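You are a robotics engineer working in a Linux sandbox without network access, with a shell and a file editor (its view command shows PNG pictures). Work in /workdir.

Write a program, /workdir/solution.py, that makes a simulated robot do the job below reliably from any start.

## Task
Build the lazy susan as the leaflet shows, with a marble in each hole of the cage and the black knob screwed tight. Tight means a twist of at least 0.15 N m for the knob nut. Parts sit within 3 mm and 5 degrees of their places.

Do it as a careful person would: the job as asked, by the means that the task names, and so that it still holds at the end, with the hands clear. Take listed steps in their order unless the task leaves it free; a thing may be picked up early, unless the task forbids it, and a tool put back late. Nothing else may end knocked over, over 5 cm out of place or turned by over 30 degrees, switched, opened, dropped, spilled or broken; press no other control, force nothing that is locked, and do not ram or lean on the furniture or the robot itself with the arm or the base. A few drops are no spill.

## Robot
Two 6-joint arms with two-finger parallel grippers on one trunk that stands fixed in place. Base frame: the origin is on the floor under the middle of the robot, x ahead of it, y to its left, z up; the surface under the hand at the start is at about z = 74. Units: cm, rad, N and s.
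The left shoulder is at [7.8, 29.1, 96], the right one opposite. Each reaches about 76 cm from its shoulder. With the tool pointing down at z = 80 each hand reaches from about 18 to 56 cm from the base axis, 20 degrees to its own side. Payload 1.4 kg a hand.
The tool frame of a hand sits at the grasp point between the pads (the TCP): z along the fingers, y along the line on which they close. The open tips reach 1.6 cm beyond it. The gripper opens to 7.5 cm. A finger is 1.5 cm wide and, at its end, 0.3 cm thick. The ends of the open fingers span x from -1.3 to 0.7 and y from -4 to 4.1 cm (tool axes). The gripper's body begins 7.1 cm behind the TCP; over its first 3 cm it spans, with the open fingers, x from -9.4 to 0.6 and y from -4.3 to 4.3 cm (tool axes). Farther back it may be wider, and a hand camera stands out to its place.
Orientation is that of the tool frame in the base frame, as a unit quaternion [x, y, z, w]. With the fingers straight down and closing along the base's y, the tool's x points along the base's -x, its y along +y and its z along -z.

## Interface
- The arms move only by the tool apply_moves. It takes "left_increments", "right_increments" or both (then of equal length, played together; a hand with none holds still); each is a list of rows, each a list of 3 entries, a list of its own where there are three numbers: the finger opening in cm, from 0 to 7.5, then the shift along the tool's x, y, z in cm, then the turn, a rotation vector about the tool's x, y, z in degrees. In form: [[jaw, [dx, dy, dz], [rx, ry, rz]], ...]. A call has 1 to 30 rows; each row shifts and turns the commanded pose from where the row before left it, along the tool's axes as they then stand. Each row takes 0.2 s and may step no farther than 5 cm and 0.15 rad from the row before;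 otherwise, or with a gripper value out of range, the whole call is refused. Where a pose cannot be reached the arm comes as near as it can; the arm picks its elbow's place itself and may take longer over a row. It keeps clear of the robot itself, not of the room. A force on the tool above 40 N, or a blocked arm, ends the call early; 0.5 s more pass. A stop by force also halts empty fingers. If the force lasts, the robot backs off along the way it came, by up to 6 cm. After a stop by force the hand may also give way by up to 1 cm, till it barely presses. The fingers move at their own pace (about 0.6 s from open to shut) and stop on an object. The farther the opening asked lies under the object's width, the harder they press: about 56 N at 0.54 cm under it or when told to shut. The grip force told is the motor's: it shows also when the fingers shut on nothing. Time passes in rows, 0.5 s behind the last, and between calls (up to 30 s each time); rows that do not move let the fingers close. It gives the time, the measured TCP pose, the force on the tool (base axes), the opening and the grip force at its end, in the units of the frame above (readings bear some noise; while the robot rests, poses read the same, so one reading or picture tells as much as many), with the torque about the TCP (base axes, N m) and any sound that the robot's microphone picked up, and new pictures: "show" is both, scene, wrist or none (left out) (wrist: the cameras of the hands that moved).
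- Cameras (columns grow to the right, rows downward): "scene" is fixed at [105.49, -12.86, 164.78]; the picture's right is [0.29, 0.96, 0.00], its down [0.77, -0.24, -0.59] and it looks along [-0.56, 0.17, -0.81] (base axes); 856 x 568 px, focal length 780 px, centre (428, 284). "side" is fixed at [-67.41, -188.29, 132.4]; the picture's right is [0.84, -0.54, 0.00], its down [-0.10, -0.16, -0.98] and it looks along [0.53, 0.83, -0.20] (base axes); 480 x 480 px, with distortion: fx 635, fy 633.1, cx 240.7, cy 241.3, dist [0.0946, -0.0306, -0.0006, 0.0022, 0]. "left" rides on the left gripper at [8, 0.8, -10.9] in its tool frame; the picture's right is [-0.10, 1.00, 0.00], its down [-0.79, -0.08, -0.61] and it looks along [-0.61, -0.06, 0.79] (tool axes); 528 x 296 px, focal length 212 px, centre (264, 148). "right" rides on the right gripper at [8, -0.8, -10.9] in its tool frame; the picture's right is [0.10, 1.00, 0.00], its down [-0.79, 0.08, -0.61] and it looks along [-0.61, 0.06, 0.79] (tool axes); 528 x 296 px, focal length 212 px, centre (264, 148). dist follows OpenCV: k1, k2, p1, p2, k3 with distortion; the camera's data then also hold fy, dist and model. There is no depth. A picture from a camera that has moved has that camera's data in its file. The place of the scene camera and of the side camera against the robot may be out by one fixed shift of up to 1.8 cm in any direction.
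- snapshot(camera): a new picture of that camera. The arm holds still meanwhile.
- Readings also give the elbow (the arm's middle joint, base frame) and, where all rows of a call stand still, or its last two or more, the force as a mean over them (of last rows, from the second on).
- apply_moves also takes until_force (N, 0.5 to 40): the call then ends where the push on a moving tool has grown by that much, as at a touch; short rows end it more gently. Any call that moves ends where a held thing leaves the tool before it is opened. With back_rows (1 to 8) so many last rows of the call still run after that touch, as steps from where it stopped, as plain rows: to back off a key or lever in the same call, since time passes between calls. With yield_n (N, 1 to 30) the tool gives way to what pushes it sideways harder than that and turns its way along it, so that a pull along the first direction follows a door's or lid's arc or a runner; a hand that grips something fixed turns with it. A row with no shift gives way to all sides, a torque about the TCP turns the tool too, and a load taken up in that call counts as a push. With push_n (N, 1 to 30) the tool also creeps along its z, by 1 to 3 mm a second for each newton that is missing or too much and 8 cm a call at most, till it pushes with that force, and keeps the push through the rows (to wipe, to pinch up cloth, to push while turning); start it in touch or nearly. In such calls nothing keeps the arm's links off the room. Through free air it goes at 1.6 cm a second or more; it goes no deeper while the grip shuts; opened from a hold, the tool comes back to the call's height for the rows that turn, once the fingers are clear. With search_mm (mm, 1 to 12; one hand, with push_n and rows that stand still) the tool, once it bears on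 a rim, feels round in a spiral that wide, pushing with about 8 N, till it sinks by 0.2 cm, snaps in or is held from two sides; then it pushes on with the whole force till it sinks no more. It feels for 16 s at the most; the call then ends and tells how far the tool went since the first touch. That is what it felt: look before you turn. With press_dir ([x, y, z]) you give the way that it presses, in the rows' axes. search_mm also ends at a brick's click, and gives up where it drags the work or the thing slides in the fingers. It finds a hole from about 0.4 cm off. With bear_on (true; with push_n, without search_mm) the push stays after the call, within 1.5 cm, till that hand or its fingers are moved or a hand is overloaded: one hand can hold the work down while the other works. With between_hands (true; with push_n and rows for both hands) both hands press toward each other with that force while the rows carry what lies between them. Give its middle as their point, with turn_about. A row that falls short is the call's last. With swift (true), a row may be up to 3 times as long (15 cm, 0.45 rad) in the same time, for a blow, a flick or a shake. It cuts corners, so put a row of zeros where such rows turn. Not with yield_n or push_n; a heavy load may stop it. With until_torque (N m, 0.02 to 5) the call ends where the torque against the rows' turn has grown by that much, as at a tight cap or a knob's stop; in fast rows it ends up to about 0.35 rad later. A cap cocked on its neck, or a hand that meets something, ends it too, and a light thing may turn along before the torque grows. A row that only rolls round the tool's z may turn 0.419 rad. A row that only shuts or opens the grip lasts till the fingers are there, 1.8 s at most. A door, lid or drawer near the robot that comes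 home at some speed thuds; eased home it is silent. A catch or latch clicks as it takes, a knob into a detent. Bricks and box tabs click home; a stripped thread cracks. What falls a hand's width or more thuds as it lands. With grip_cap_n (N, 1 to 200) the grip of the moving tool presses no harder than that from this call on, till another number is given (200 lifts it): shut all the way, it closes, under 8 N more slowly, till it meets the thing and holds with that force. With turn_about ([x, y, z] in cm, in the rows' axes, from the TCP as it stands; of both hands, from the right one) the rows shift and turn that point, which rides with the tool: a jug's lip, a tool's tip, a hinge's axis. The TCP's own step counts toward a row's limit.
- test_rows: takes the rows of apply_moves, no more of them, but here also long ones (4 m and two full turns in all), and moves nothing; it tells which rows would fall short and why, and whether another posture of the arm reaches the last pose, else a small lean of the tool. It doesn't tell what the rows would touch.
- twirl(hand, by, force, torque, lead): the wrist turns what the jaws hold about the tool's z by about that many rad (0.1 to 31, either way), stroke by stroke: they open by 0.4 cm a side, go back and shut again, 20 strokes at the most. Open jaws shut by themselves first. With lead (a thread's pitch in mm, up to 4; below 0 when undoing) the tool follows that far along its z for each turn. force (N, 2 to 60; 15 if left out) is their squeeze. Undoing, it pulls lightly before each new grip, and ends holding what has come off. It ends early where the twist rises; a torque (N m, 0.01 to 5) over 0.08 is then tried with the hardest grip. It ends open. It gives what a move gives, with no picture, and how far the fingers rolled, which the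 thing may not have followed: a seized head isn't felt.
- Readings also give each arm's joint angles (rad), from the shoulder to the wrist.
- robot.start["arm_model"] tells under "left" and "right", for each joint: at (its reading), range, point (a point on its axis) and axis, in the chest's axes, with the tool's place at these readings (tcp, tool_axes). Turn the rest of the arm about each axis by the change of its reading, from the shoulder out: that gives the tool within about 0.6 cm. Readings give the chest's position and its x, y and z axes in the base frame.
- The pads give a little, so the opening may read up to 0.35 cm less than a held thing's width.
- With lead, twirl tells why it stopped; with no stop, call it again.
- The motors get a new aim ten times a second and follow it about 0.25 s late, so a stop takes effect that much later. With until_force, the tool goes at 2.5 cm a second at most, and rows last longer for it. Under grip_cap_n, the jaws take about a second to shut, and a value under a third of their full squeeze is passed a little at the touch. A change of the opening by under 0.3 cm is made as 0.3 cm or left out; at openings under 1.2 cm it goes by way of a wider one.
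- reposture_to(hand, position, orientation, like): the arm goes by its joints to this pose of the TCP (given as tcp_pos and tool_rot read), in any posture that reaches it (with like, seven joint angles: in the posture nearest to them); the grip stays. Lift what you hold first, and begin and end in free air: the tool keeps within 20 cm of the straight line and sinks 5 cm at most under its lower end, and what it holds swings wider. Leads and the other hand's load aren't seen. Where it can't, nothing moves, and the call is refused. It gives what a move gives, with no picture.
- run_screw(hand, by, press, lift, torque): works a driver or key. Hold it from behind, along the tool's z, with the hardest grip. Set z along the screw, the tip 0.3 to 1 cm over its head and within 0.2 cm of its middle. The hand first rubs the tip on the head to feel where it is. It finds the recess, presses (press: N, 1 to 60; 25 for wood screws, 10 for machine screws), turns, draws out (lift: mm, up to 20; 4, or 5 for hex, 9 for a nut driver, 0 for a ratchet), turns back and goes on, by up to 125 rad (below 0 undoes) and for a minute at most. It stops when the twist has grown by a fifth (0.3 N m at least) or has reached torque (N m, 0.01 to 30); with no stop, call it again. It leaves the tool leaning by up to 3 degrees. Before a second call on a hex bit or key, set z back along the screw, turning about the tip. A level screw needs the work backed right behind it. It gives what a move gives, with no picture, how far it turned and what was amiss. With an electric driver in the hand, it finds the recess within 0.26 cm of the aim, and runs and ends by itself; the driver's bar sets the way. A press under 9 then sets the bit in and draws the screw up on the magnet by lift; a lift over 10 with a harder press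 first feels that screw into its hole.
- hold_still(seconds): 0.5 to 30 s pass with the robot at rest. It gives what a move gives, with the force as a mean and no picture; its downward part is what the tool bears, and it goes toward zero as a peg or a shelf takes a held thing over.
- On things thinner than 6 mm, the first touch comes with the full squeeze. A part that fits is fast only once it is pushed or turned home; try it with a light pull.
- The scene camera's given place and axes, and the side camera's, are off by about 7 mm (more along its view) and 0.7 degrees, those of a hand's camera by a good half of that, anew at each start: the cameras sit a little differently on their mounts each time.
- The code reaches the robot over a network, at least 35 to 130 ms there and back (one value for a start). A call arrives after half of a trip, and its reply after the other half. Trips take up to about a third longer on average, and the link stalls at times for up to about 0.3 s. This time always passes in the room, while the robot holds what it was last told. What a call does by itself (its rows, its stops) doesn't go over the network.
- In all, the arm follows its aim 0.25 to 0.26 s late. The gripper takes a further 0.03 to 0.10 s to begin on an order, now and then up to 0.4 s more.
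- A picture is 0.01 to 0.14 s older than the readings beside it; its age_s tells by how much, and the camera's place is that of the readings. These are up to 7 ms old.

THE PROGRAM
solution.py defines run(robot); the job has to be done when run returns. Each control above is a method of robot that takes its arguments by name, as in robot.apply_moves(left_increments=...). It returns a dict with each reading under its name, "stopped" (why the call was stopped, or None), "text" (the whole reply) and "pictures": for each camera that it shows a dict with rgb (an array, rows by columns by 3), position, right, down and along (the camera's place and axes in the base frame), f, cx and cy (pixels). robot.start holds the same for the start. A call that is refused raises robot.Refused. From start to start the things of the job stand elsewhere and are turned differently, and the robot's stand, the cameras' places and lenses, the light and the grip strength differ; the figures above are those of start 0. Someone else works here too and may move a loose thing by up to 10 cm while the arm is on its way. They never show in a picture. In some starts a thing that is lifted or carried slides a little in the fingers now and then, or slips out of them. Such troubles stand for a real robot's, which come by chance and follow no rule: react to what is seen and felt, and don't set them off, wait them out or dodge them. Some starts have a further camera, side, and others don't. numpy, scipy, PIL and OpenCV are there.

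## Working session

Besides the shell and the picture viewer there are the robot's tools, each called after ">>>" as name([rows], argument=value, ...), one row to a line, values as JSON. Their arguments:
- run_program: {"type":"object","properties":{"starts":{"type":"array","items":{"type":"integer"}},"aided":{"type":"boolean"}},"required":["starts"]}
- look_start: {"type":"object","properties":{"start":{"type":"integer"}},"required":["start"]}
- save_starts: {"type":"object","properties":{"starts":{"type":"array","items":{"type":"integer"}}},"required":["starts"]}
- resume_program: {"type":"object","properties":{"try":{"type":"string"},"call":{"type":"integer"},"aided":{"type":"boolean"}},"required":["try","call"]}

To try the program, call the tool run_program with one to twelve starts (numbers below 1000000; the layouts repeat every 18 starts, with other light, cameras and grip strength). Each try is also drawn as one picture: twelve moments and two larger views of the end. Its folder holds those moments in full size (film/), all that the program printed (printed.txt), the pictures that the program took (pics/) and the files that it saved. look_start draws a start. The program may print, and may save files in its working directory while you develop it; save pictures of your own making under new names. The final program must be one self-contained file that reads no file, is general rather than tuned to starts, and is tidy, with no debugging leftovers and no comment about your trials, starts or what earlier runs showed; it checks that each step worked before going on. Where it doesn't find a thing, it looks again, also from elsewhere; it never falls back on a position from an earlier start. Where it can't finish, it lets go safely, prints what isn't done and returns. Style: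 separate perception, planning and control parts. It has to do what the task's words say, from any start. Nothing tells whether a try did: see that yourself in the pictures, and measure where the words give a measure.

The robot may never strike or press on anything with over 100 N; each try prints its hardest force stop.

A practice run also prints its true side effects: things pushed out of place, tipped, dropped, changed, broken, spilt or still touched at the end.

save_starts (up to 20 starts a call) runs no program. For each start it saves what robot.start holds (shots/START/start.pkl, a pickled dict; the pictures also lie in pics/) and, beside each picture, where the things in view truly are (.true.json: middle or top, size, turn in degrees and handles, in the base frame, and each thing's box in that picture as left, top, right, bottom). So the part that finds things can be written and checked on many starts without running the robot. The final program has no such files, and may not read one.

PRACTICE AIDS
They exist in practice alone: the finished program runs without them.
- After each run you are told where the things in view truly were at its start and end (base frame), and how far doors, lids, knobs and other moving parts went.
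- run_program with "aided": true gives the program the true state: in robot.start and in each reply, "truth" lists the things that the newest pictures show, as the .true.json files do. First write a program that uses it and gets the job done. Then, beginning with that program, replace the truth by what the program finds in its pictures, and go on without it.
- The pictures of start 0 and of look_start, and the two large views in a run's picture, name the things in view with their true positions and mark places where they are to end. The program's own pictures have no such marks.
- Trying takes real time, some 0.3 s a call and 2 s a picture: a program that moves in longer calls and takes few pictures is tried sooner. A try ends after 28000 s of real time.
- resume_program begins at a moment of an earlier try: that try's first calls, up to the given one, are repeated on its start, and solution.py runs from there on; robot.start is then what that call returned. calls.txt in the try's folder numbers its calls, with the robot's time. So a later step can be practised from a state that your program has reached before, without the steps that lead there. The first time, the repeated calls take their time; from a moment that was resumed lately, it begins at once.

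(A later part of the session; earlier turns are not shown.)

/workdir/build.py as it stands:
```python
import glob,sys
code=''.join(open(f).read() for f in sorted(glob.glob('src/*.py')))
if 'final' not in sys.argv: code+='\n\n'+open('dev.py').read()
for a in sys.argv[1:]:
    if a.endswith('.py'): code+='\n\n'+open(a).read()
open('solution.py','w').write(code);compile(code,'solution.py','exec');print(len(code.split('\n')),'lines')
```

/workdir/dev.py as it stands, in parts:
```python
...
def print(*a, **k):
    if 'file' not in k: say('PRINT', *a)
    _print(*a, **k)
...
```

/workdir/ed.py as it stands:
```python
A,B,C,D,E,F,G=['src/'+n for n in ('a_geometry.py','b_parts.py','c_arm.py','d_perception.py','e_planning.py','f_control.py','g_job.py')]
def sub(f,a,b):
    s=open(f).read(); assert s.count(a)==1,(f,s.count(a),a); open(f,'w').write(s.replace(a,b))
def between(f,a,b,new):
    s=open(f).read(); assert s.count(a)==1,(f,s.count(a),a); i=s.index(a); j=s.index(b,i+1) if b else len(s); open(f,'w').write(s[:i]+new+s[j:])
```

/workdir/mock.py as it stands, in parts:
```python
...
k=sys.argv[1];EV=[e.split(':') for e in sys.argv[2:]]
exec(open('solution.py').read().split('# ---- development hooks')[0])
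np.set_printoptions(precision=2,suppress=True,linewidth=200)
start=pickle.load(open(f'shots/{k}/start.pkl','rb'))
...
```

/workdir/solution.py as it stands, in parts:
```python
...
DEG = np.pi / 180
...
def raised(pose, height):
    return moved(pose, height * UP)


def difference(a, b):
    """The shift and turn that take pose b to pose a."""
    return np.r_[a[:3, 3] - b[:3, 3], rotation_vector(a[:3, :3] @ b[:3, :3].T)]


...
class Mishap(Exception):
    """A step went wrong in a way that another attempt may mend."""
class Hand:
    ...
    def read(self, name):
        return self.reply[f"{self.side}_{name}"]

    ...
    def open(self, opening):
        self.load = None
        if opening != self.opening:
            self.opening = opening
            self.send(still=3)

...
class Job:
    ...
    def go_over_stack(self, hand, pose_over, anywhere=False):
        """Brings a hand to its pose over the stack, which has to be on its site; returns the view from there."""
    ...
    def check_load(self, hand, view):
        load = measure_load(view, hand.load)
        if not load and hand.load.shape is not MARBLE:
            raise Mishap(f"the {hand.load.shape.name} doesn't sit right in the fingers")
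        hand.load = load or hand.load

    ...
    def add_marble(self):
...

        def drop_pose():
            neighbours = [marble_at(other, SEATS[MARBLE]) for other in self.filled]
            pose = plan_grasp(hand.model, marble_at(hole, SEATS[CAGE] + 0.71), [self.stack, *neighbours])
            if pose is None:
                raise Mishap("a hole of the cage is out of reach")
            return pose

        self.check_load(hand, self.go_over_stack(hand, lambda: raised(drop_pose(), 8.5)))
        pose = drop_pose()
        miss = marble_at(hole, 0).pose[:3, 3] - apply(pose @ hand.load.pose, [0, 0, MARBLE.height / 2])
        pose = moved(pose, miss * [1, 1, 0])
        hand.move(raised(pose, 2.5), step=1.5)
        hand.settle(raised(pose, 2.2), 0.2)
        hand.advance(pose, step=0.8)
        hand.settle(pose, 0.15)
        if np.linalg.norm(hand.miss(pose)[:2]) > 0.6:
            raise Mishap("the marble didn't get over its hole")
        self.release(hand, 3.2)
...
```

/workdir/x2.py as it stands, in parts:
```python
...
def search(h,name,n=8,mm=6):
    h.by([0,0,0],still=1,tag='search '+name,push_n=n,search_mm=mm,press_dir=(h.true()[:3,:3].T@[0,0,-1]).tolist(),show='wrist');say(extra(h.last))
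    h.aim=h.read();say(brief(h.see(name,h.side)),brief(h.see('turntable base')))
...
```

```bash
cd /workdir && python - <<'E'
from ed import *
sub(G,"""        self.check_load(hand, self.go_over_stack(hand, lambda: raised(drop_pose(), 8.5)))
        pose = drop_pose()
""","""        counted = self.stack
        self.check_load(hand, self.go_over_stack(hand, lambda: raised(drop_pose(), 8.5)))
        if abs(difference(self.stack.pose, counted.pose)[5]) > 15 * DEG:
            raise Mishap("the cage has turned since its marbles were counted")
        pose = drop_pose()
""")
s=open('mock.py').read()
s=s.replace("exec(open('solution.py').read().split('# ---- development hooks')[0])\nnp.set","exec(open('solution.py').read() if os.environ.get('HOOKS') else open('solution.py').read().split('# ---- development hooks')[0])\nnp.set")
open('mock.py','w').write(s)
E
python build.py && (python mock.py 5 move:4:7:7:held 2>&1 | tail -4 &  mkdir -p /tmp/h && HOOKS=1 python mock.py 3 2>&1 | tail -4; wait); tail -3 say.txt | cut -c1-150; rm -f say.txt log.pkl
```

```text
1749 lines
<string>:1702: RuntimeWarning: invalid value encountered in arccos
The lazy susan is built.
t 981 calls 672 on: ['bu', 'ca', 'ma', 'ma', 'ma', 'ma', 'ma', 'ma', 'to', 'wa', 'kn'] base [30.01  1.55 74.  ] turn 2330
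  [moved] [36.99 -5.02 74.  ]
Trying again: the cage has turned since its marbles were counted.
The lazy susan is built.
t 1087 calls 733 on: ['bu', 'ca', 'ma', 'ma', 'ma', 'ma', 'ma', 'ma', 'to', 'wa', 'kn'] base [ 29.94 -11.99  74.  ] turn 2329
 980.8 c672 ERRORS right [-0.   -0.14  0.18 -0.1   0.05 -0.45  0.02 -0.   -0.07  0.08] [-0.02 -0.03 -0.  ] [ 0.02 -0.03  0.06] [-0.   -0.    0.01] [ 0
 980.8 c672 ERRORS left [-0.   -0.16 -0.01  0.04 -0.04 -0.1   0.02 -0.03  0.15  0.  ] [-0.02 -0.01  0.  ] [0.02 0.05 0.01] [-0.   -0.   -0.14] [-0.03 
 980.8 c672 PRINT t 981 calls 672 on: ['bu', 'ca', 'ma', 'ma', 'ma', 'ma', 'ma', 'ma', 'to', 'wa', 'kn'] base [30.01  1.55 74.  ] turn 2330
```

>>> run_program(starts=[11,12,13,14,15,16,17,18], aided=true)

```text
start 11: the program ran to its end; ended at 1214 s after 725 calls; force stops 0; side effects: none; picture: runs/023_start11/film.png
truly, at the start (base frame, cm): turntable base middle [58.7, -8.1, 78.8], turned 95.0 degrees; bush middle [65.5, -42.0, 77.3], turned -90.0 degrees; marble cage middle [62.0, -30.0, 75.6], turned -90.0 degrees; marble middle [49.7, -32.4, 76.2], turned -30.0 degrees; marble middle [45.2, -25.9, 76.2], turned 49.0 degrees; marble middle [51.5, -52.0, 75.1], turned -167.0 degrees; marble middle [39.1, -29.1, 75.1], turned -67.0 degrees; marble middle [39.4, -22.9, 75.1], turned 82.0 degrees; marble middle [31.5, -45.2, 75.1], turned -135.0 degrees; turntable top middle [54.0, 25.2, 76.2], turned -89.0 degrees; thick washer middle [58.0, -42.0, 75.0], turned -90.0 degrees; knob nut middle [39.6, -39.2, 76.0], turned -1.0 degrees; yellow t-shirt middle [51.7, -63.7, 76.3], its own corners (two of the hem, then the upper outer ends) [[53.7, -72.5, 74.2], [59.6, -65.5, 75.5], [60.5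, -58.1, 75.1], [41.6, -67.1, 74.1]], the middle of its top edge [55.0, -52.9, 75.4], 24% lying open; marble tray middle [56.5, -33.5, 75.0], turned -90.0 degrees; turntable tray middle [54.0, 25.2, 74.7], turned -89.0 degrees
truly, at the end (base frame, cm): turntable base middle [30.9, 1.8, 78.8], turned 94.0 degrees; bush middle [31.0, 1.9, 78.7], turned -19.0 degrees; marble cage middle [31.0, 1.9, 77.1], turned -39.0 degrees; marble middle [26.1, 5.7, 77.1], turned -42.0 degrees; marble middle [32.0, 8.1, 77.1], turned 97.0 degrees; marble middle [25.1, -0.4, 77.1], turned -76.0 degrees; marble middle [36.9, 4.1, 77.1], turned -18.0 degrees; marble middle [35.8, -2.1, 77.1], turned 110.0 degrees; marble middle [30.0, -4.2, 77.1], turned -43.0 degrees; turntable top middle [31.0, 1.9, 79.8], turned -136.0 degrees; thick washer middle [31.0, 1.9, 81.9], turned -26.0 degrees; knob nut middle [30.9, 1.8, 84.4], turned 161.0 degrees; marble tray middle [56.5, -33.5, 75.0], turned -90.0 degrees; turntable tray middle [54.0, 25.2, 74.7], turned -89.0 degrees
The lazy susan is built.

start 12: the program ran to its end; ended at 1284 s after 790 calls; force stops 0; side effects: none; picture: runs/023_start12/film.png
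truly, at the start (base frame, cm): turntable base middle [53.7, 1.6, 78.8], turned -119.0 degrees; bush middle [65.5, -37.0, 77.3], turned -90.0 degrees; marble cage middle [62.0, -25.0, 75.6], turned -90.0 degrees; marble middle [45.9, -26.5, 76.2], turned -56.0 degrees; marble middle [39.9, -20.3, 75.1], turned -11.0 degrees; marble middle [47.5, -38.7, 75.7], turned 140.0 degrees; marble middle [50.5, -24.8, 75.9], turned 60.0 degrees; marble middle [53.5, -35.9, 75.7], turned -80.0 degrees; marble middle [36.4, -28.3, 75.1], turned 24.0 degrees; turntable top middle [55.4, 31.9, 76.2], turned -94.0 degrees; thick washer middle [58.0, -37.0, 75.0], turned -90.0 degrees; knob nut middle [39.5, -36.4, 76.0], turned -103.0 degrees; yellow t-shirt middle [51.7, -58.6, 76.3], its own corners (two of the hem, then the upper outer ends) [[53.7, -67.5, 74.2], [59.6, -60.5, 75.5], [60.5, -53.1, 75.1], [41.6, -62.1, 74.1]], the middle of its top edge [55.0, -47.9, 75.4], 24% lying open; turntable tray middle [55.4, 31.9, 74.7], turned -94.0 degrees; marble tray middle [56.5, -28.5, 75.0], turned -90.0 degrees
truly, at the end (base frame, cm): turntable base middle [30.3, 2.3, 78.8], turned -120.0 degrees; bush middle [30.4, 2.4, 78.7], turned -25.0 degrees; marble cage middle [30.4, 2.4, 77.0], turned -42.0 degrees; marble middle [36.4, 4.4, 77.1], turned -71.0 degrees; marble middle [35.0, -1.7, 77.1], turned 17.0 degrees; marble middle [24.4, 0.4, 77.1], turned 173.0 degrees; marble middle [25.8, 6.7, 77.1], turned 70.0 degrees; marble middle [29.2, -3.6, 77.1], turned -7.0 degrees; marble middle [31.8, 8.6, 77.1], turned 38.0 degrees; turntable top middle [30.4, 2.4, 79.8], turned -146.0 degrees; thick washer middle [30.4, 2.4, 81.9], turned -28.0 degrees; knob nut middle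 [30.3, 2.3, 84.4], turned -108.0 degrees; marble tray middle [56.5, -28.5, 75.0], turned -90.0 degrees; turntable tray middle [55.4, 31.9, 74.7], turned -94.0 degrees; yellow t-shirt middle [51.7, -58.6, 76.3], its own corners (two of the hem, then the upper outer ends) [[53.7, -67.5, 74.2], [59.6, -60.5, 75.5], [60.5, -53.1, 75.1], [41.6, -62.1, 74.1]], the middle of its top edge [55.0, -47.9, 75.4], 24% lying open
The lazy susan is built.

start 13: the program ran to its end; ended at 1186 s after 720 calls; force stops 0; side effects: none; picture: runs/023_start13/film.png
truly, at the start (base frame, cm): turntable base middle [50.5, 0.2, 78.8], turned -21.0 degrees; bush middle [65.5, -37.0, 77.3], turned -90.0 degrees; marble cage middle [62.0, -25.0, 75.6], turned -90.0 degrees; marble middle [50.5, -20.0, 75.9], turned -180.0 degrees; marble middle [39.8, -16.2, 75.1], turned 140.0 degrees; marble middle [44.3, -28.2, 76.2], turned -108.0 degrees; marble middle [48.7, -10.2, 75.1], turned -6.0 degrees; marble middle [39.4, -26.5, 75.1], turned -95.0 degrees; marble middle [35.6, -30.9, 75.1], turned -141.0 degrees; turntable top middle [55.0, 27.0, 76.2], turned -88.0 degrees; thick washer middle [58.0, -37.0, 75.0], turned -90.0 degrees; knob nut middle [51.4, -37.0, 76.6], turned 21.0 degrees; yellow t-shirt middle [51.7, -58.6, 76.3], its own corners (two of the hem, then the upper outer ends) [[53.7, -67.5, 74.2], [59.6, -60.5, 75.5], [60.5, -53.1, 75.1], [41.6, -62.1, 74.1]], the middle of its top edge [55.0, -47.9, 75.4], 24% lying open; turntable tray middle [55.0, 27.0, 74.7], turned -88.0 degrees; marble tray middle [56.5, -28.5, 75.0], turned -90.0 degrees
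truly, at the end (base frame, cm): turntable base middle [31.0, -1.9, 78.8], turned -22.0 degrees; bush middle [31.0, -1.9, 78.7], turned -32.0 degrees; marble cage middle [31.1, -1.8, 77.0], turned -47.0 degrees; marble middle [29.2, -7.6, 77.1], turned -159.0 degrees; marble middle [32.9, 4.2, 77.1], turned 169.0 degrees; marble middle [26.9, 2.7, 77.1], turned -37.0 degrees; marble middle [25.1, -3.1, 77.1], turned -62.0 degrees; marble middle [37.2, -0.3, 77.1], turned -57.0 degrees; marble middle [35.2, -6.4, 77.1], turned -99.0 degrees; turntable top middle [31.1, -1.8, 79.8], turned -138.0 degrees; thick washer middle [31.1, -1.9, 81.9], turned -64.0 degrees; knob nut middle [31.0, -1.9, 84.4], turned 35.0 degrees; turntable tray middle [55.0, 27.0, 74.7], turned -88.0 degrees; marble tray middle [56.5, -28.5, 75.0], turned -90.0 degrees; yellow t-shirt middle [51.7, -58.6, 76.3], its own corners (two of the hem, then the upper outer ends) [[53.7, -67.5, 74.2], [59.6, -60.5, 75.5], [60.5, -53.1, 75.1], [41.6, -62.1, 74.1]], the middle of its top edge [55.0, -47.9, 75.4], 24% lying open
The lazy susan is built.

start 14: the program ran to its end; ended at 1194 s after 717 calls; force stops 0; side effects: none; picture: runs/023_start14/film.png
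truly, at the start (base frame, cm): turntable base middle [54.3, -11.7, 78.8], turned -1.0 degrees; bush middle [65.5, -47.0, 77.3], turned -90.0 degrees; marble cage middle [62.0, -35.0, 75.6], turned -90.0 degrees; marble middle [39.4, -28.2, 75.1], turned -153.0 degrees; marble middle [48.7, -28.9, 76.2], turned 113.0 degrees; marble middle [32.5, -38.9, 75.1], turned -158.0 degrees; marble middle [39.6, -33.0, 75.1], turned 42.0 degrees; marble middle [48.2, -34.0, 76.2], turned -144.0 degrees; marble middle [32.4, -43.8, 75.1], turned -68.0 degrees; turntable top middle [52.5, 13.8, 76.2], turned -87.0 degrees; thick washer middle [58.0, -47.0, 75.0], turned -90.0 degrees; knob nut middle [47.4, -44.9, 76.6], turned -88.0 degrees; turntable tray middle [52.5, 13.8, 74.7], turned -87.0 degrees; yellow t-shirt middle [51.7, -68.7, 76.3], its own corners (two of the hem, then the upper outer ends) [[53.7, -77.5, 74.2], [59.6, -70.5, 75.5], [60.5, -63.1, 75.1], [41.6, -72.1, 74.1]], the middle of its top edge [55.0, -57.9, 75.4], 24% lying open
truly, at the end (base frame, cm): turntable base middle [28.2, -2.9, 78.8], turned -2.0 degrees; bush middle [28.2, -2.8, 78.7], turned -26.0 degrees; marble cage middle [28.3, -2.8, 77.0], turned -36.0 degrees; marble middle [28.8, 3.5, 77.1], turned -178.0 degrees; marble middle [23.2, 0.8, 77.1], turned -113.0 degrees; marble middle [22.6, -5.3, 77.1], turned -103.0 degrees; marble middle [33.2, -6.5, 77.1], turned 10.0 degrees; marble middle [27.6, -8.8, 77.1], turned -127.0 degrees; marble middle [33.9, -0.3, 77.1], turned 3.0 degrees; turntable top middle [28.2, -2.8, 79.8], turned -124.0 degrees; thick washer middle [28.2, -2.8, 81.9], turned -8.0 degrees; knob nut middle [28.2, -2.9, 84.4], turned 46.0 degrees; marble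 tray middle [56.5, -38.5, 75.0], turned -90.0 degrees; turntable tray middle [52.5, 13.8, 74.7], turned -87.0 degrees
The lazy susan is built.

start 15: the program ran to its end; ended at 1219 s after 719 calls; force stops 0; side effects: none; picture: runs/023_start15/film.png
truly, at the start (base frame, cm): turntable base middle [54.2, -16.6, 78.8], turned -3.0 degrees; bush middle [65.5, -52.0, 77.3], turned -90.0 degrees; marble cage middle [62.0, -40.0, 75.6], turned -90.0 degrees; marble middle [45.9, -23.2, 75.1], turned -13.0 degrees; marble middle [43.6, -40.6, 76.2], turned 92.0 degrees; marble middle [50.4, -48.6, 75.7], turned 150.0 degrees; marble middle [39.7, -31.7, 75.1], turned 27.0 degrees; marble middle [48.1, -34.3, 76.2], turned -59.0 degrees; marble middle [47.3, -53.8, 75.7], turned -130.0 degrees; turntable top middle [54.6, 12.5, 76.2], turned 148.0 degrees; thick washer middle [58.0, -52.0, 75.0], turned -90.0 degrees; knob nut middle [37.6, -44.0, 76.0], turned -135.0 degrees; turntable tray middle [56.6, 12.6, 74.7], turned -89.0 degrees; marble tray middle [56.5, -43.5, 75.0], turned -90.0 degrees; yellow t-shirt middle [51.7, -73.7, 76.3], its own corners (two of the hem, then the upper outer ends) [[53.7, -82.5, 74.2], [59.6, -75.5, 75.5], [60.5, -68.1, 75.1], [41.6, -77.1, 74.1]], the middle of its top edge [55.0, -62.9, 75.4], 24% lying open
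truly, at the end (base frame, cm): turntable base middle [29.4, -1.2, 78.8], turned -4.0 degrees; bush middle [29.4, -1.2, 78.7], turned -22.0 degrees; marble cage middle [29.4, -1.1, 77.0], turned -30.0 degrees; marble middle [34.9, 2.0, 77.1], turned -36.0 degrees; marble middle [24.0, -4.2, 77.1], turned 115.0 degrees; marble middle [29.4, 5.2, 77.1], turned 158.0 degrees; marble middle [29.4, -7.3, 77.1], turned 26.0 degrees; marble middle [24.1, 2.0, 77.1], turned -39.0 degrees; marble middle [34.9, -4.3, 77.1], turned 178.0 degrees; turntable top middle [29.4, -1.1, 79.8], turned 112.0 degrees; thick washer middle [29.4, -1.2, 81.9], turned -20.0 degrees; knob nut middle [29.4, -1.2, 84.4], turned -75.0 degrees; marble tray middle [56.4, -43.5, 75.0], turned -90.0 degrees; turntable tray middle [56.6, 12.6, 74.7], turned -89.0 degrees
The lazy susan is built.

start 16: the program ran to its end; ended at 1238 s after 728 calls; force stops 0; side effects: none; picture: runs/023_start16/film.png
truly, at the start (base frame, cm): turntable base middle [58.1, 5.6, 78.8], turned -168.0 degrees; bush middle [65.5, -32.0, 77.3], turned -90.0 degrees; marble cage middle [62.0, -20.0, 75.6], turned -90.0 degrees; marble middle [47.3, -5.1, 75.1], turned 142.0 degrees; marble middle [43.7, -20.2, 76.2], turned 94.0 degrees; marble middle [51.0, -29.5, 75.7], turned 66.0 degrees; marble middle [39.7, -12.5, 75.1], turned 52.0 degrees; marble middle [46.3, -15.6, 76.2], turned -49.0 degrees; marble middle [31.1, -26.6, 75.1], turned 113.0 degrees; turntable top middle [54.6, 32.5, 76.2], turned -90.0 degrees; thick washer middle [58.0, -32.0, 75.0], turned -90.0 degrees; knob nut middle [49.1, -34.0, 76.6], turned 90.0 degrees; yellow t-shirt middle [51.7, -53.7, 76.3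], its own corners (two of the hem, then the upper outer ends) [[53.7, -62.5, 74.2], [59.6, -55.5, 75.5], [60.5, -48.1, 75.1], [41.6, -57.1, 74.1]], the middle of its top edge [55.0, -42.9, 75.4], 24% lying open; turntable tray middle [54.6, 32.5, 74.7], turned -90.0 degrees; marble tray middle [56.5, -23.5, 75.0], turned -90.0 degrees
truly, at the end (base frame, cm): turntable base middle [30.7, 0.1, 78.8], turned -173.0 degrees; bush middle [30.8, 0.1, 78.7], turned -40.0 degrees; marble cage middle [30.8, 0.2, 77.0], turned -54.0 degrees; marble middle [27.2, 5.2, 77.1], turned 163.0 degrees; marble middle [28.3, -5.4, 77.1], turned 136.0 degrees; marble middle [24.7, -0.5, 77.1], turned 12.0 degrees; marble middle [37.1, 0.8, 77.1], turned 80.0 degrees; marble middle [34.4, -4.8, 77.1], turned -34.0 degrees; marble middle [33.4, 5.9, 77.1], turned 159.0 degrees; turntable top middle [30.8, 0.1, 79.8], turned -149.0 degrees; thick washer middle [30.8, 0.1, 81.9], turned -41.0 degrees; knob nut middle [30.7, 0.1, 84.4], turned 162.0 degrees; turntable tray middle [54.6, 32.5, 74.7], turned -90.0 degrees; marble tray middle [56.5, -23.5, 75.0], turned -90.0 degrees; yellow t-shirt middle [51.7, -53.7, 76.3], its own corners (two of the hem, then the upper outer ends) [[53.7, -62.5, 74.2], [59.6, -55.5, 75.5], [60.5, -48.1, 75.1], [41.6, -57.1, 74.1]], the middle of its top edge [55.0, -42.9, 75.4], 24% lying open
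truly, parts that move: brown carton back bottom flap turns from 90 (shut) to 0 (open) degrees: 0 at the start, 0 to 0 on the way, 0 at the end; brown carton right bottom flap turns from 90 (shut) to 0 (open) degrees: -0 at the start, -0 to -0 on the way, -0 at the end
The lazy susan is built.

start 17: the program ran to its end; ended at 1230 s after 742 calls; force stops 0; side effects: none; picture: runs/023_start17/film.png
truly, at the start (base frame, cm): turntable base middle [49.8, -3.1, 78.8], turned 39.0 degrees; bush middle [65.5, -42.0, 77.3], turned -90.0 degrees; marble cage middle [62.0, -30.0, 75.6], turned -90.0 degrees; marble middle [50.5, -25.0, 75.9], turned 180.0 degrees; marble middle [50.5, -29.8, 75.9], turned 180.0 degrees; marble middle [50.3, -37.9, 75.7], turned -91.0 degrees; marble middle [45.7, -25.0, 75.9], turned 180.0 degrees; marble middle [45.7, -29.8, 75.9], turned 180.0 degrees; marble middle [45.9, -41.4, 75.7], turned -11.0 degrees; turntable top middle [54.6, 27.4, 76.2], turned -81.0 degrees; thick washer middle [58.0, -42.0, 75.0], turned -90.0 degrees; knob nut middle [39.8, -36.9, 76.0], turned 120.0 degrees; turntable tray middle [54.6, 27.4, 74.7], turned -81.0 degrees; yellow t-shirt middle [51.7, -63.7, 76.3], its own corners (two of the hem, then the upper outer ends) [[53.7, -72.5, 74.2], [59.6, -65.5, 75.5], [60.5, -58.1, 75.1], [41.6, -67.1, 74.1]], the middle of its top edge [55.0, -52.9, 75.4], 24% lying open; marble tray middle [56.5, -33.5, 75.0], turned -90.0 degrees
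truly, at the end (base frame, cm): turntable base middle [32.6, -0.4, 78.8], turned 35.0 degrees; bush middle [32.5, -0.4, 78.7], turned -31.0 degrees; marble cage middle [32.6, -0.4, 77.0], turned -44.0 degrees; marble middle [37.0, -4.8, 77.1], turned 148.0 degrees; marble middle [28.1, 4.0, 77.1], turned -171.0 degrees; marble middle [31.1, -6.3, 77.1], turned -25.0 degrees; marble middle [34.2, 5.6, 77.1], turned -168.0 degrees; marble middle [38.5, 1.5, 77.1], turned -160.0 degrees; marble middle [26.5, -2.0, 77.1], turned 32.0 degrees; turntable top middle [32.5, -0.4, 79.8], turned -135.0 degrees; thick washer middle [32.6, -0.4, 81.9], turned -29.0 degrees; knob nut middle [32.6, -0.4, 84.4], turned -73.0 degrees; turntable tray middle [54.6, 27.4, 74.7], turned -81.0 degrees; marble tray middle [56.5, -33.5, 75.0], turned -90.0 degrees; yellow t-shirt middle [51.7, -63.7, 76.3], its own corners (two of the hem, then the upper outer ends) [[53.7, -72.5, 74.2], [59.6, -65.5, 75.5], [60.5, -58.1, 75.1], [41.6, -67.1, 74.1]], the middle of its top edge [55.0, -52.9, 75.4], 24% lying open
The lazy susan is built.

start 18: the program ran to its end; ended at 1254 s after 789 calls; force stops 0; side effects: none; picture: runs/023_start18/film.png
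truly, at the start (base frame, cm): turntable base middle [58.5, 1.1, 78.8], turned 116.0 degrees; bush middle [65.5, -37.0, 77.3], turned -90.0 degrees; marble cage middle [62.0, -25.0, 75.6], turned -90.0 degrees; marble middle [39.0, -21.0, 75.1], turned -37.0 degrees; marble middle [50.5, -24.8, 75.9], turned 180.0 degrees; marble middle [46.9, -29.3, 76.2], turned 177.0 degrees; marble middle [46.3, -8.0, 75.1], turned -118.0 degrees; marble middle [45.7, -20.0, 75.9], turned 170.0 degrees; marble middle [37.2, -30.7, 75.1], turned 83.0 degrees; turntable top middle [54.4, 31.0, 76.2], turned -80.0 degrees; thick washer middle [58.0, -37.0, 75.0], turned -90.0 degrees; knob nut middle [44.1, -36.5, 76.6], turned 71.0 degrees; yellow t-shirt middle [51.7, -58.7, 76.3], its own corners (two of the hem, then the upper outer ends) [[53.7, -67.5, 74.2], [59.6, -60.5, 75.5], [60.5, -53.1, 75.1], [41.6, -62.1, 74.1]], the middle of its top edge [55.0, -47.9, 75.4], 24% lying open; turntable tray middle [54.4, 31.0, 74.7], turned -80.0 degrees; marble tray middle [56.5, -28.5, 75.0], turned -90.0 degrees
truly, at the end (base frame, cm): turntable base middle [32.9, 0.0, 78.8], turned 115.0 degrees; bush middle [33.0, 0.0, 78.7], turned -26.0 degrees; marble cage middle [33.0, 0.1, 77.0], turned -46.0 degrees; marble middle [34.7, 6.0, 77.1], turned -3.0 degrees; marble middle [37.4, -4.3, 77.1], turned -147.0 degrees; marble middle [27.0, -1.5, 77.1], turned -176.0 degrees; marble middle [39.1, 1.7, 77.1], turned -103.0 degrees; marble middle [28.7, 4.6, 77.1], turned 170.0 degrees; marble middle [31.3, -5.9, 77.1], turned 130.0 degrees; turntable top middle [32.9, 0.0, 79.8], turned -130.0 degrees; thick washer middle [32.9, 0.1, 81.9], turned -32.0 degrees; knob nut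 middle [32.9, 0.0, 84.4], turned 164.0 degrees; turntable tray middle [54.4, 31.0, 74.7], turned -80.0 degrees; marble tray middle [56.5, -28.5, 75.0], turned -90.0 degrees; yellow t-shirt middle [51.7, -58.7, 76.3], its own corners (two of the hem, then the upper outer ends) [[53.7, -67.5, 74.2], [59.6, -60.5, 75.5], [60.5, -53.1, 75.1], [41.6, -62.1, 74.1]], the middle of its top edge [55.0, -47.9, 75.4], 24% lying open
The lazy susan is built.
```

```bash
cd /workdir && cp solution.py sol_023_dev.py && cp -r src src_023 && for r in runs/023_*; do echo "$r strokes $(grep -c 'regrip_knob.* w 3\.\|shut<regrip' $r/say.txt) $(grep -h 'END' $r/say.txt | cut -c1-60)"; grep 'stroke<' $r/say.txt | tail -9 | sed 's/.* yt \([-0-9]*\) .*Tz \([-0-9.]*\) w.*/\1:\2/' | tr '\n' ' '; echo; done; grep -h EXTRA runs/023_*/say.txt | sed 's/^ *[0-9.]* c[0-9]* //' | cut -c1-90 | sed 's/[0-9.]\+/N/g' | sort | uniq -c | sort -rn | head
```

```text
runs/023_start11 strokes 20 1213.8 c725 END real 1787 cpu 65 views 115
16:0.07 -19:0.05 53:0.09 16:0.07 -19:0.14 70:-0.2 69:0.06 69:0.31 68:0.56 
runs/023_start12 strokes 20 1284.0 c790 END real 2331 cpu 66 views 117
16:0.08 -20:0.09 53:0.07 16:0.08 -20:0.13 72:-0.18 72:0.07 72:0.26 71:0.51 
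runs/023_start13 strokes 20 1185.6 c720 END real 2223 cpu 67 views 115
13:0.06 -23:0.07 50:0.05 13:0.06 -23:0.19 69:-0.31 69:0.01 69:0.21 69:0.51 
runs/023_start14 strokes 19 1194.2 c717 END real 2123 cpu 66 views 114
48:0.07 12:0.08 -24:0.05 49:0.05 12:0.06 -22:0.34 -24:0.37 -26:0.41 -28:0.5 
runs/023_start15 strokes 20 1219.2 c719 END real 2276 cpu 66 views 116
14:0.11 -22:0.06 50:0.07 14:0.06 -22:0.17 69:-0.2 69:0.08 68:0.32 68:0.54 
runs/023_start16 strokes 20 1238.2 c728 END real 2310 cpu 65 views 115
14:0.05 -22:0.09 50:0.13 14:0.08 -22:0.12 54:-0.14 54:0.11 54:0.37 53:0.48 
runs/023_start17 strokes 20 1229.6 c742 END real 1841 cpu 65 views 116
-21:0.12 52:0.09 15:0.09 -20:0.2 71:-0.44 71:-0.12 70:0.06 70:0.39 69:0.6 
runs/023_start18 strokes 20 1253.9 c789 END real 2271 cpu 66 views 115
14:0.06 -22:0.04 51:0.08 14:0.06 -22:0.16 55:-0.2 55:0.07 54:0.27 54:0.52 
      7 EXTRA stopped in row N (right hand): the torque grew by the amount asked; the commanded po
      1 EXTRA right hand out of reach, approached as far as the arm can: row N (row N: the arm wou
```

View /workdir/runs/023_start12/film.png

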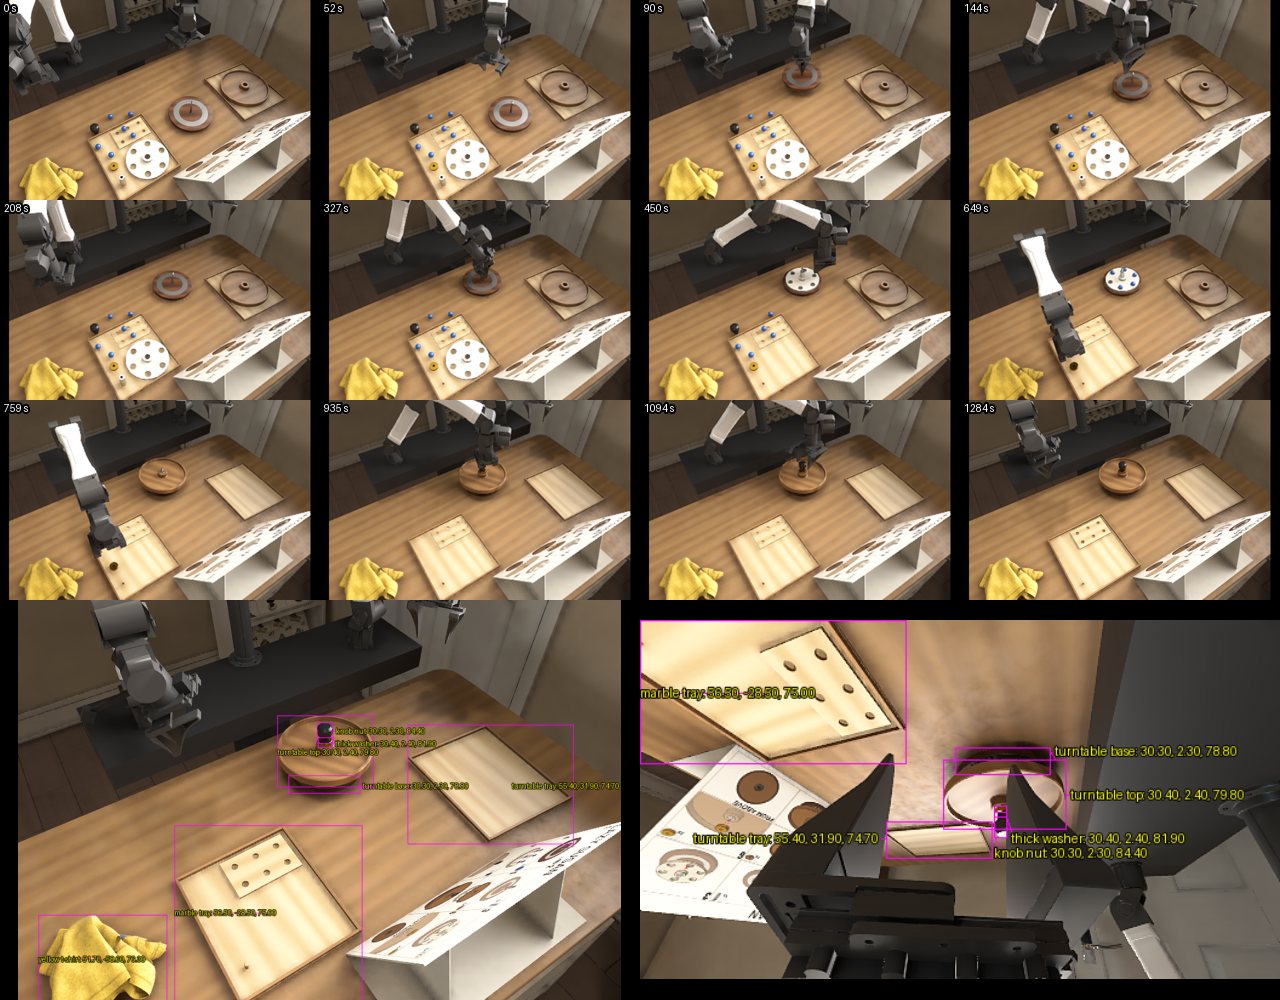

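```bash
cd /workdir && python st3.py 023 2>&1 | cut -c1-200 | tail -20; grep -h measure_load runs/023_*/say.txt | python -c "
import sys,re,numpy as np,collections
d=collections.defaultdict(list)
for l in sys.stdin:
    n=l.split()[5]
    m=re.search(r'sup ([\d.]+).*moved \[(.*?)\] \[(.*?)\]',l)
    if not m: d[n].append([0]+[np.nan]*6); continue
    d[n].append([float(m[1])]+[float(x) for x in (m[2]+' '+m[3]).split()])
np.set_printoptions(precision=2,suppress=True,linewidth=200)
for n,v in d.items():
    v=np.array(v);print(n,len(v),'none',np.isnan(v[:,1]).sum(),'minsup',v[v[:,0]>0,0].min(),'maxabs',np.nanmax(abs(v[:,1:]),0))
"
```

```text
023_start11 freeFz p50/90 2.1 3.1 cage 20/23 [w1.8 miss0 n7 F2] [w3.7 miss0 n10 F2] [w4.3 miss0 n9 F0] [w3.0 miss0 n16 F2] [w3.5 miss1 n27 F16]
023_start12 freeFz p50/90 1.9 3.3 cage 16/29 [w1.9 miss0 n11 F2] [w3.7 miss0 n11 F1] [w4.3 miss0 n7 F0] [w3.0 miss0 n16 F3] [w3.4 miss3 n45 F11]
023_start13 freeFz p50/90 1.9 2.9 cage 18/28 [w1.9 miss0 n12 F4] [w3.7 miss0 n15 F13] [w4.3 miss0 n14 F0] [w3.1 miss0 n6 F2] [w3.4 miss1 n21 F12]
023_start14 freeFz p50/90 2.1 2.9 cage 14/27 [w1.8 miss0 n7 F3] [w3.7 miss0 n14 F2] [w4.3 miss0 n15 F0] [w3.1 miss0 n9 F4] [w3.5 miss1 n25 F12]
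023_start15 freeFz p50/90 2.1 2.7 cage 15/28 [w1.9 miss0 n8 F9] [w3.7 miss0 n12 F2] [w4.3 miss0 n13 F0] [w3.0 miss0 n10 F4] [w3.4 miss2 n30 F11]
023_start16 freeFz p50/90 1.9 2.9 cage 18/26 [w1.9 miss0 n13 F3] [w3.6 miss3 n37 F10] [w4.3 miss0 n6 F0] [w3.1 miss0 n6 F2] [w3.5 miss1 n22 F10]
023_start17 freeFz p50/90 2.2 3.1 cage 21/24 [w1.9 miss0 n12 F2] [w3.7 miss0 n9 F3] [w4.3 miss0 n6 F0] [w3.0 miss0 n14 F3] [w3.4 miss2 n35 F15]
023_start18 freeFz p50/90 2.2 2.9 cage 14/24 [w1.9 miss0 n7 F2] [w3.7 miss1 n19 F12] [w4.3 miss4 n67 F11] [w3.0 miss0 n12 F2] [w3.5 miss1 n24 F9]
bush 8 none 0 minsup 0.79 maxabs [0.09 0.11 0.12 1.18 0.7  0.92]
cage 8 none 0 minsup 0.82 maxabs [0.11 0.01 0.06 0.26 0.51 0.34]
marble 48 none 2 minsup 0.51 maxabs [0.45 0.12 0.48 0.07 0.   0.04]
top 8 none 0 minsup 0.79 maxabs [0.02 0.02 0.03 0.18 0.41 0.02]
washer 8 none 0 minsup 0.82 maxabs [0.08 0.02 0.06 0.45 0.44 0.09]
knob 8 none 0 minsup 0.87 maxabs [0.27 0.02 0.1  0.21 0.85 0.01]
```

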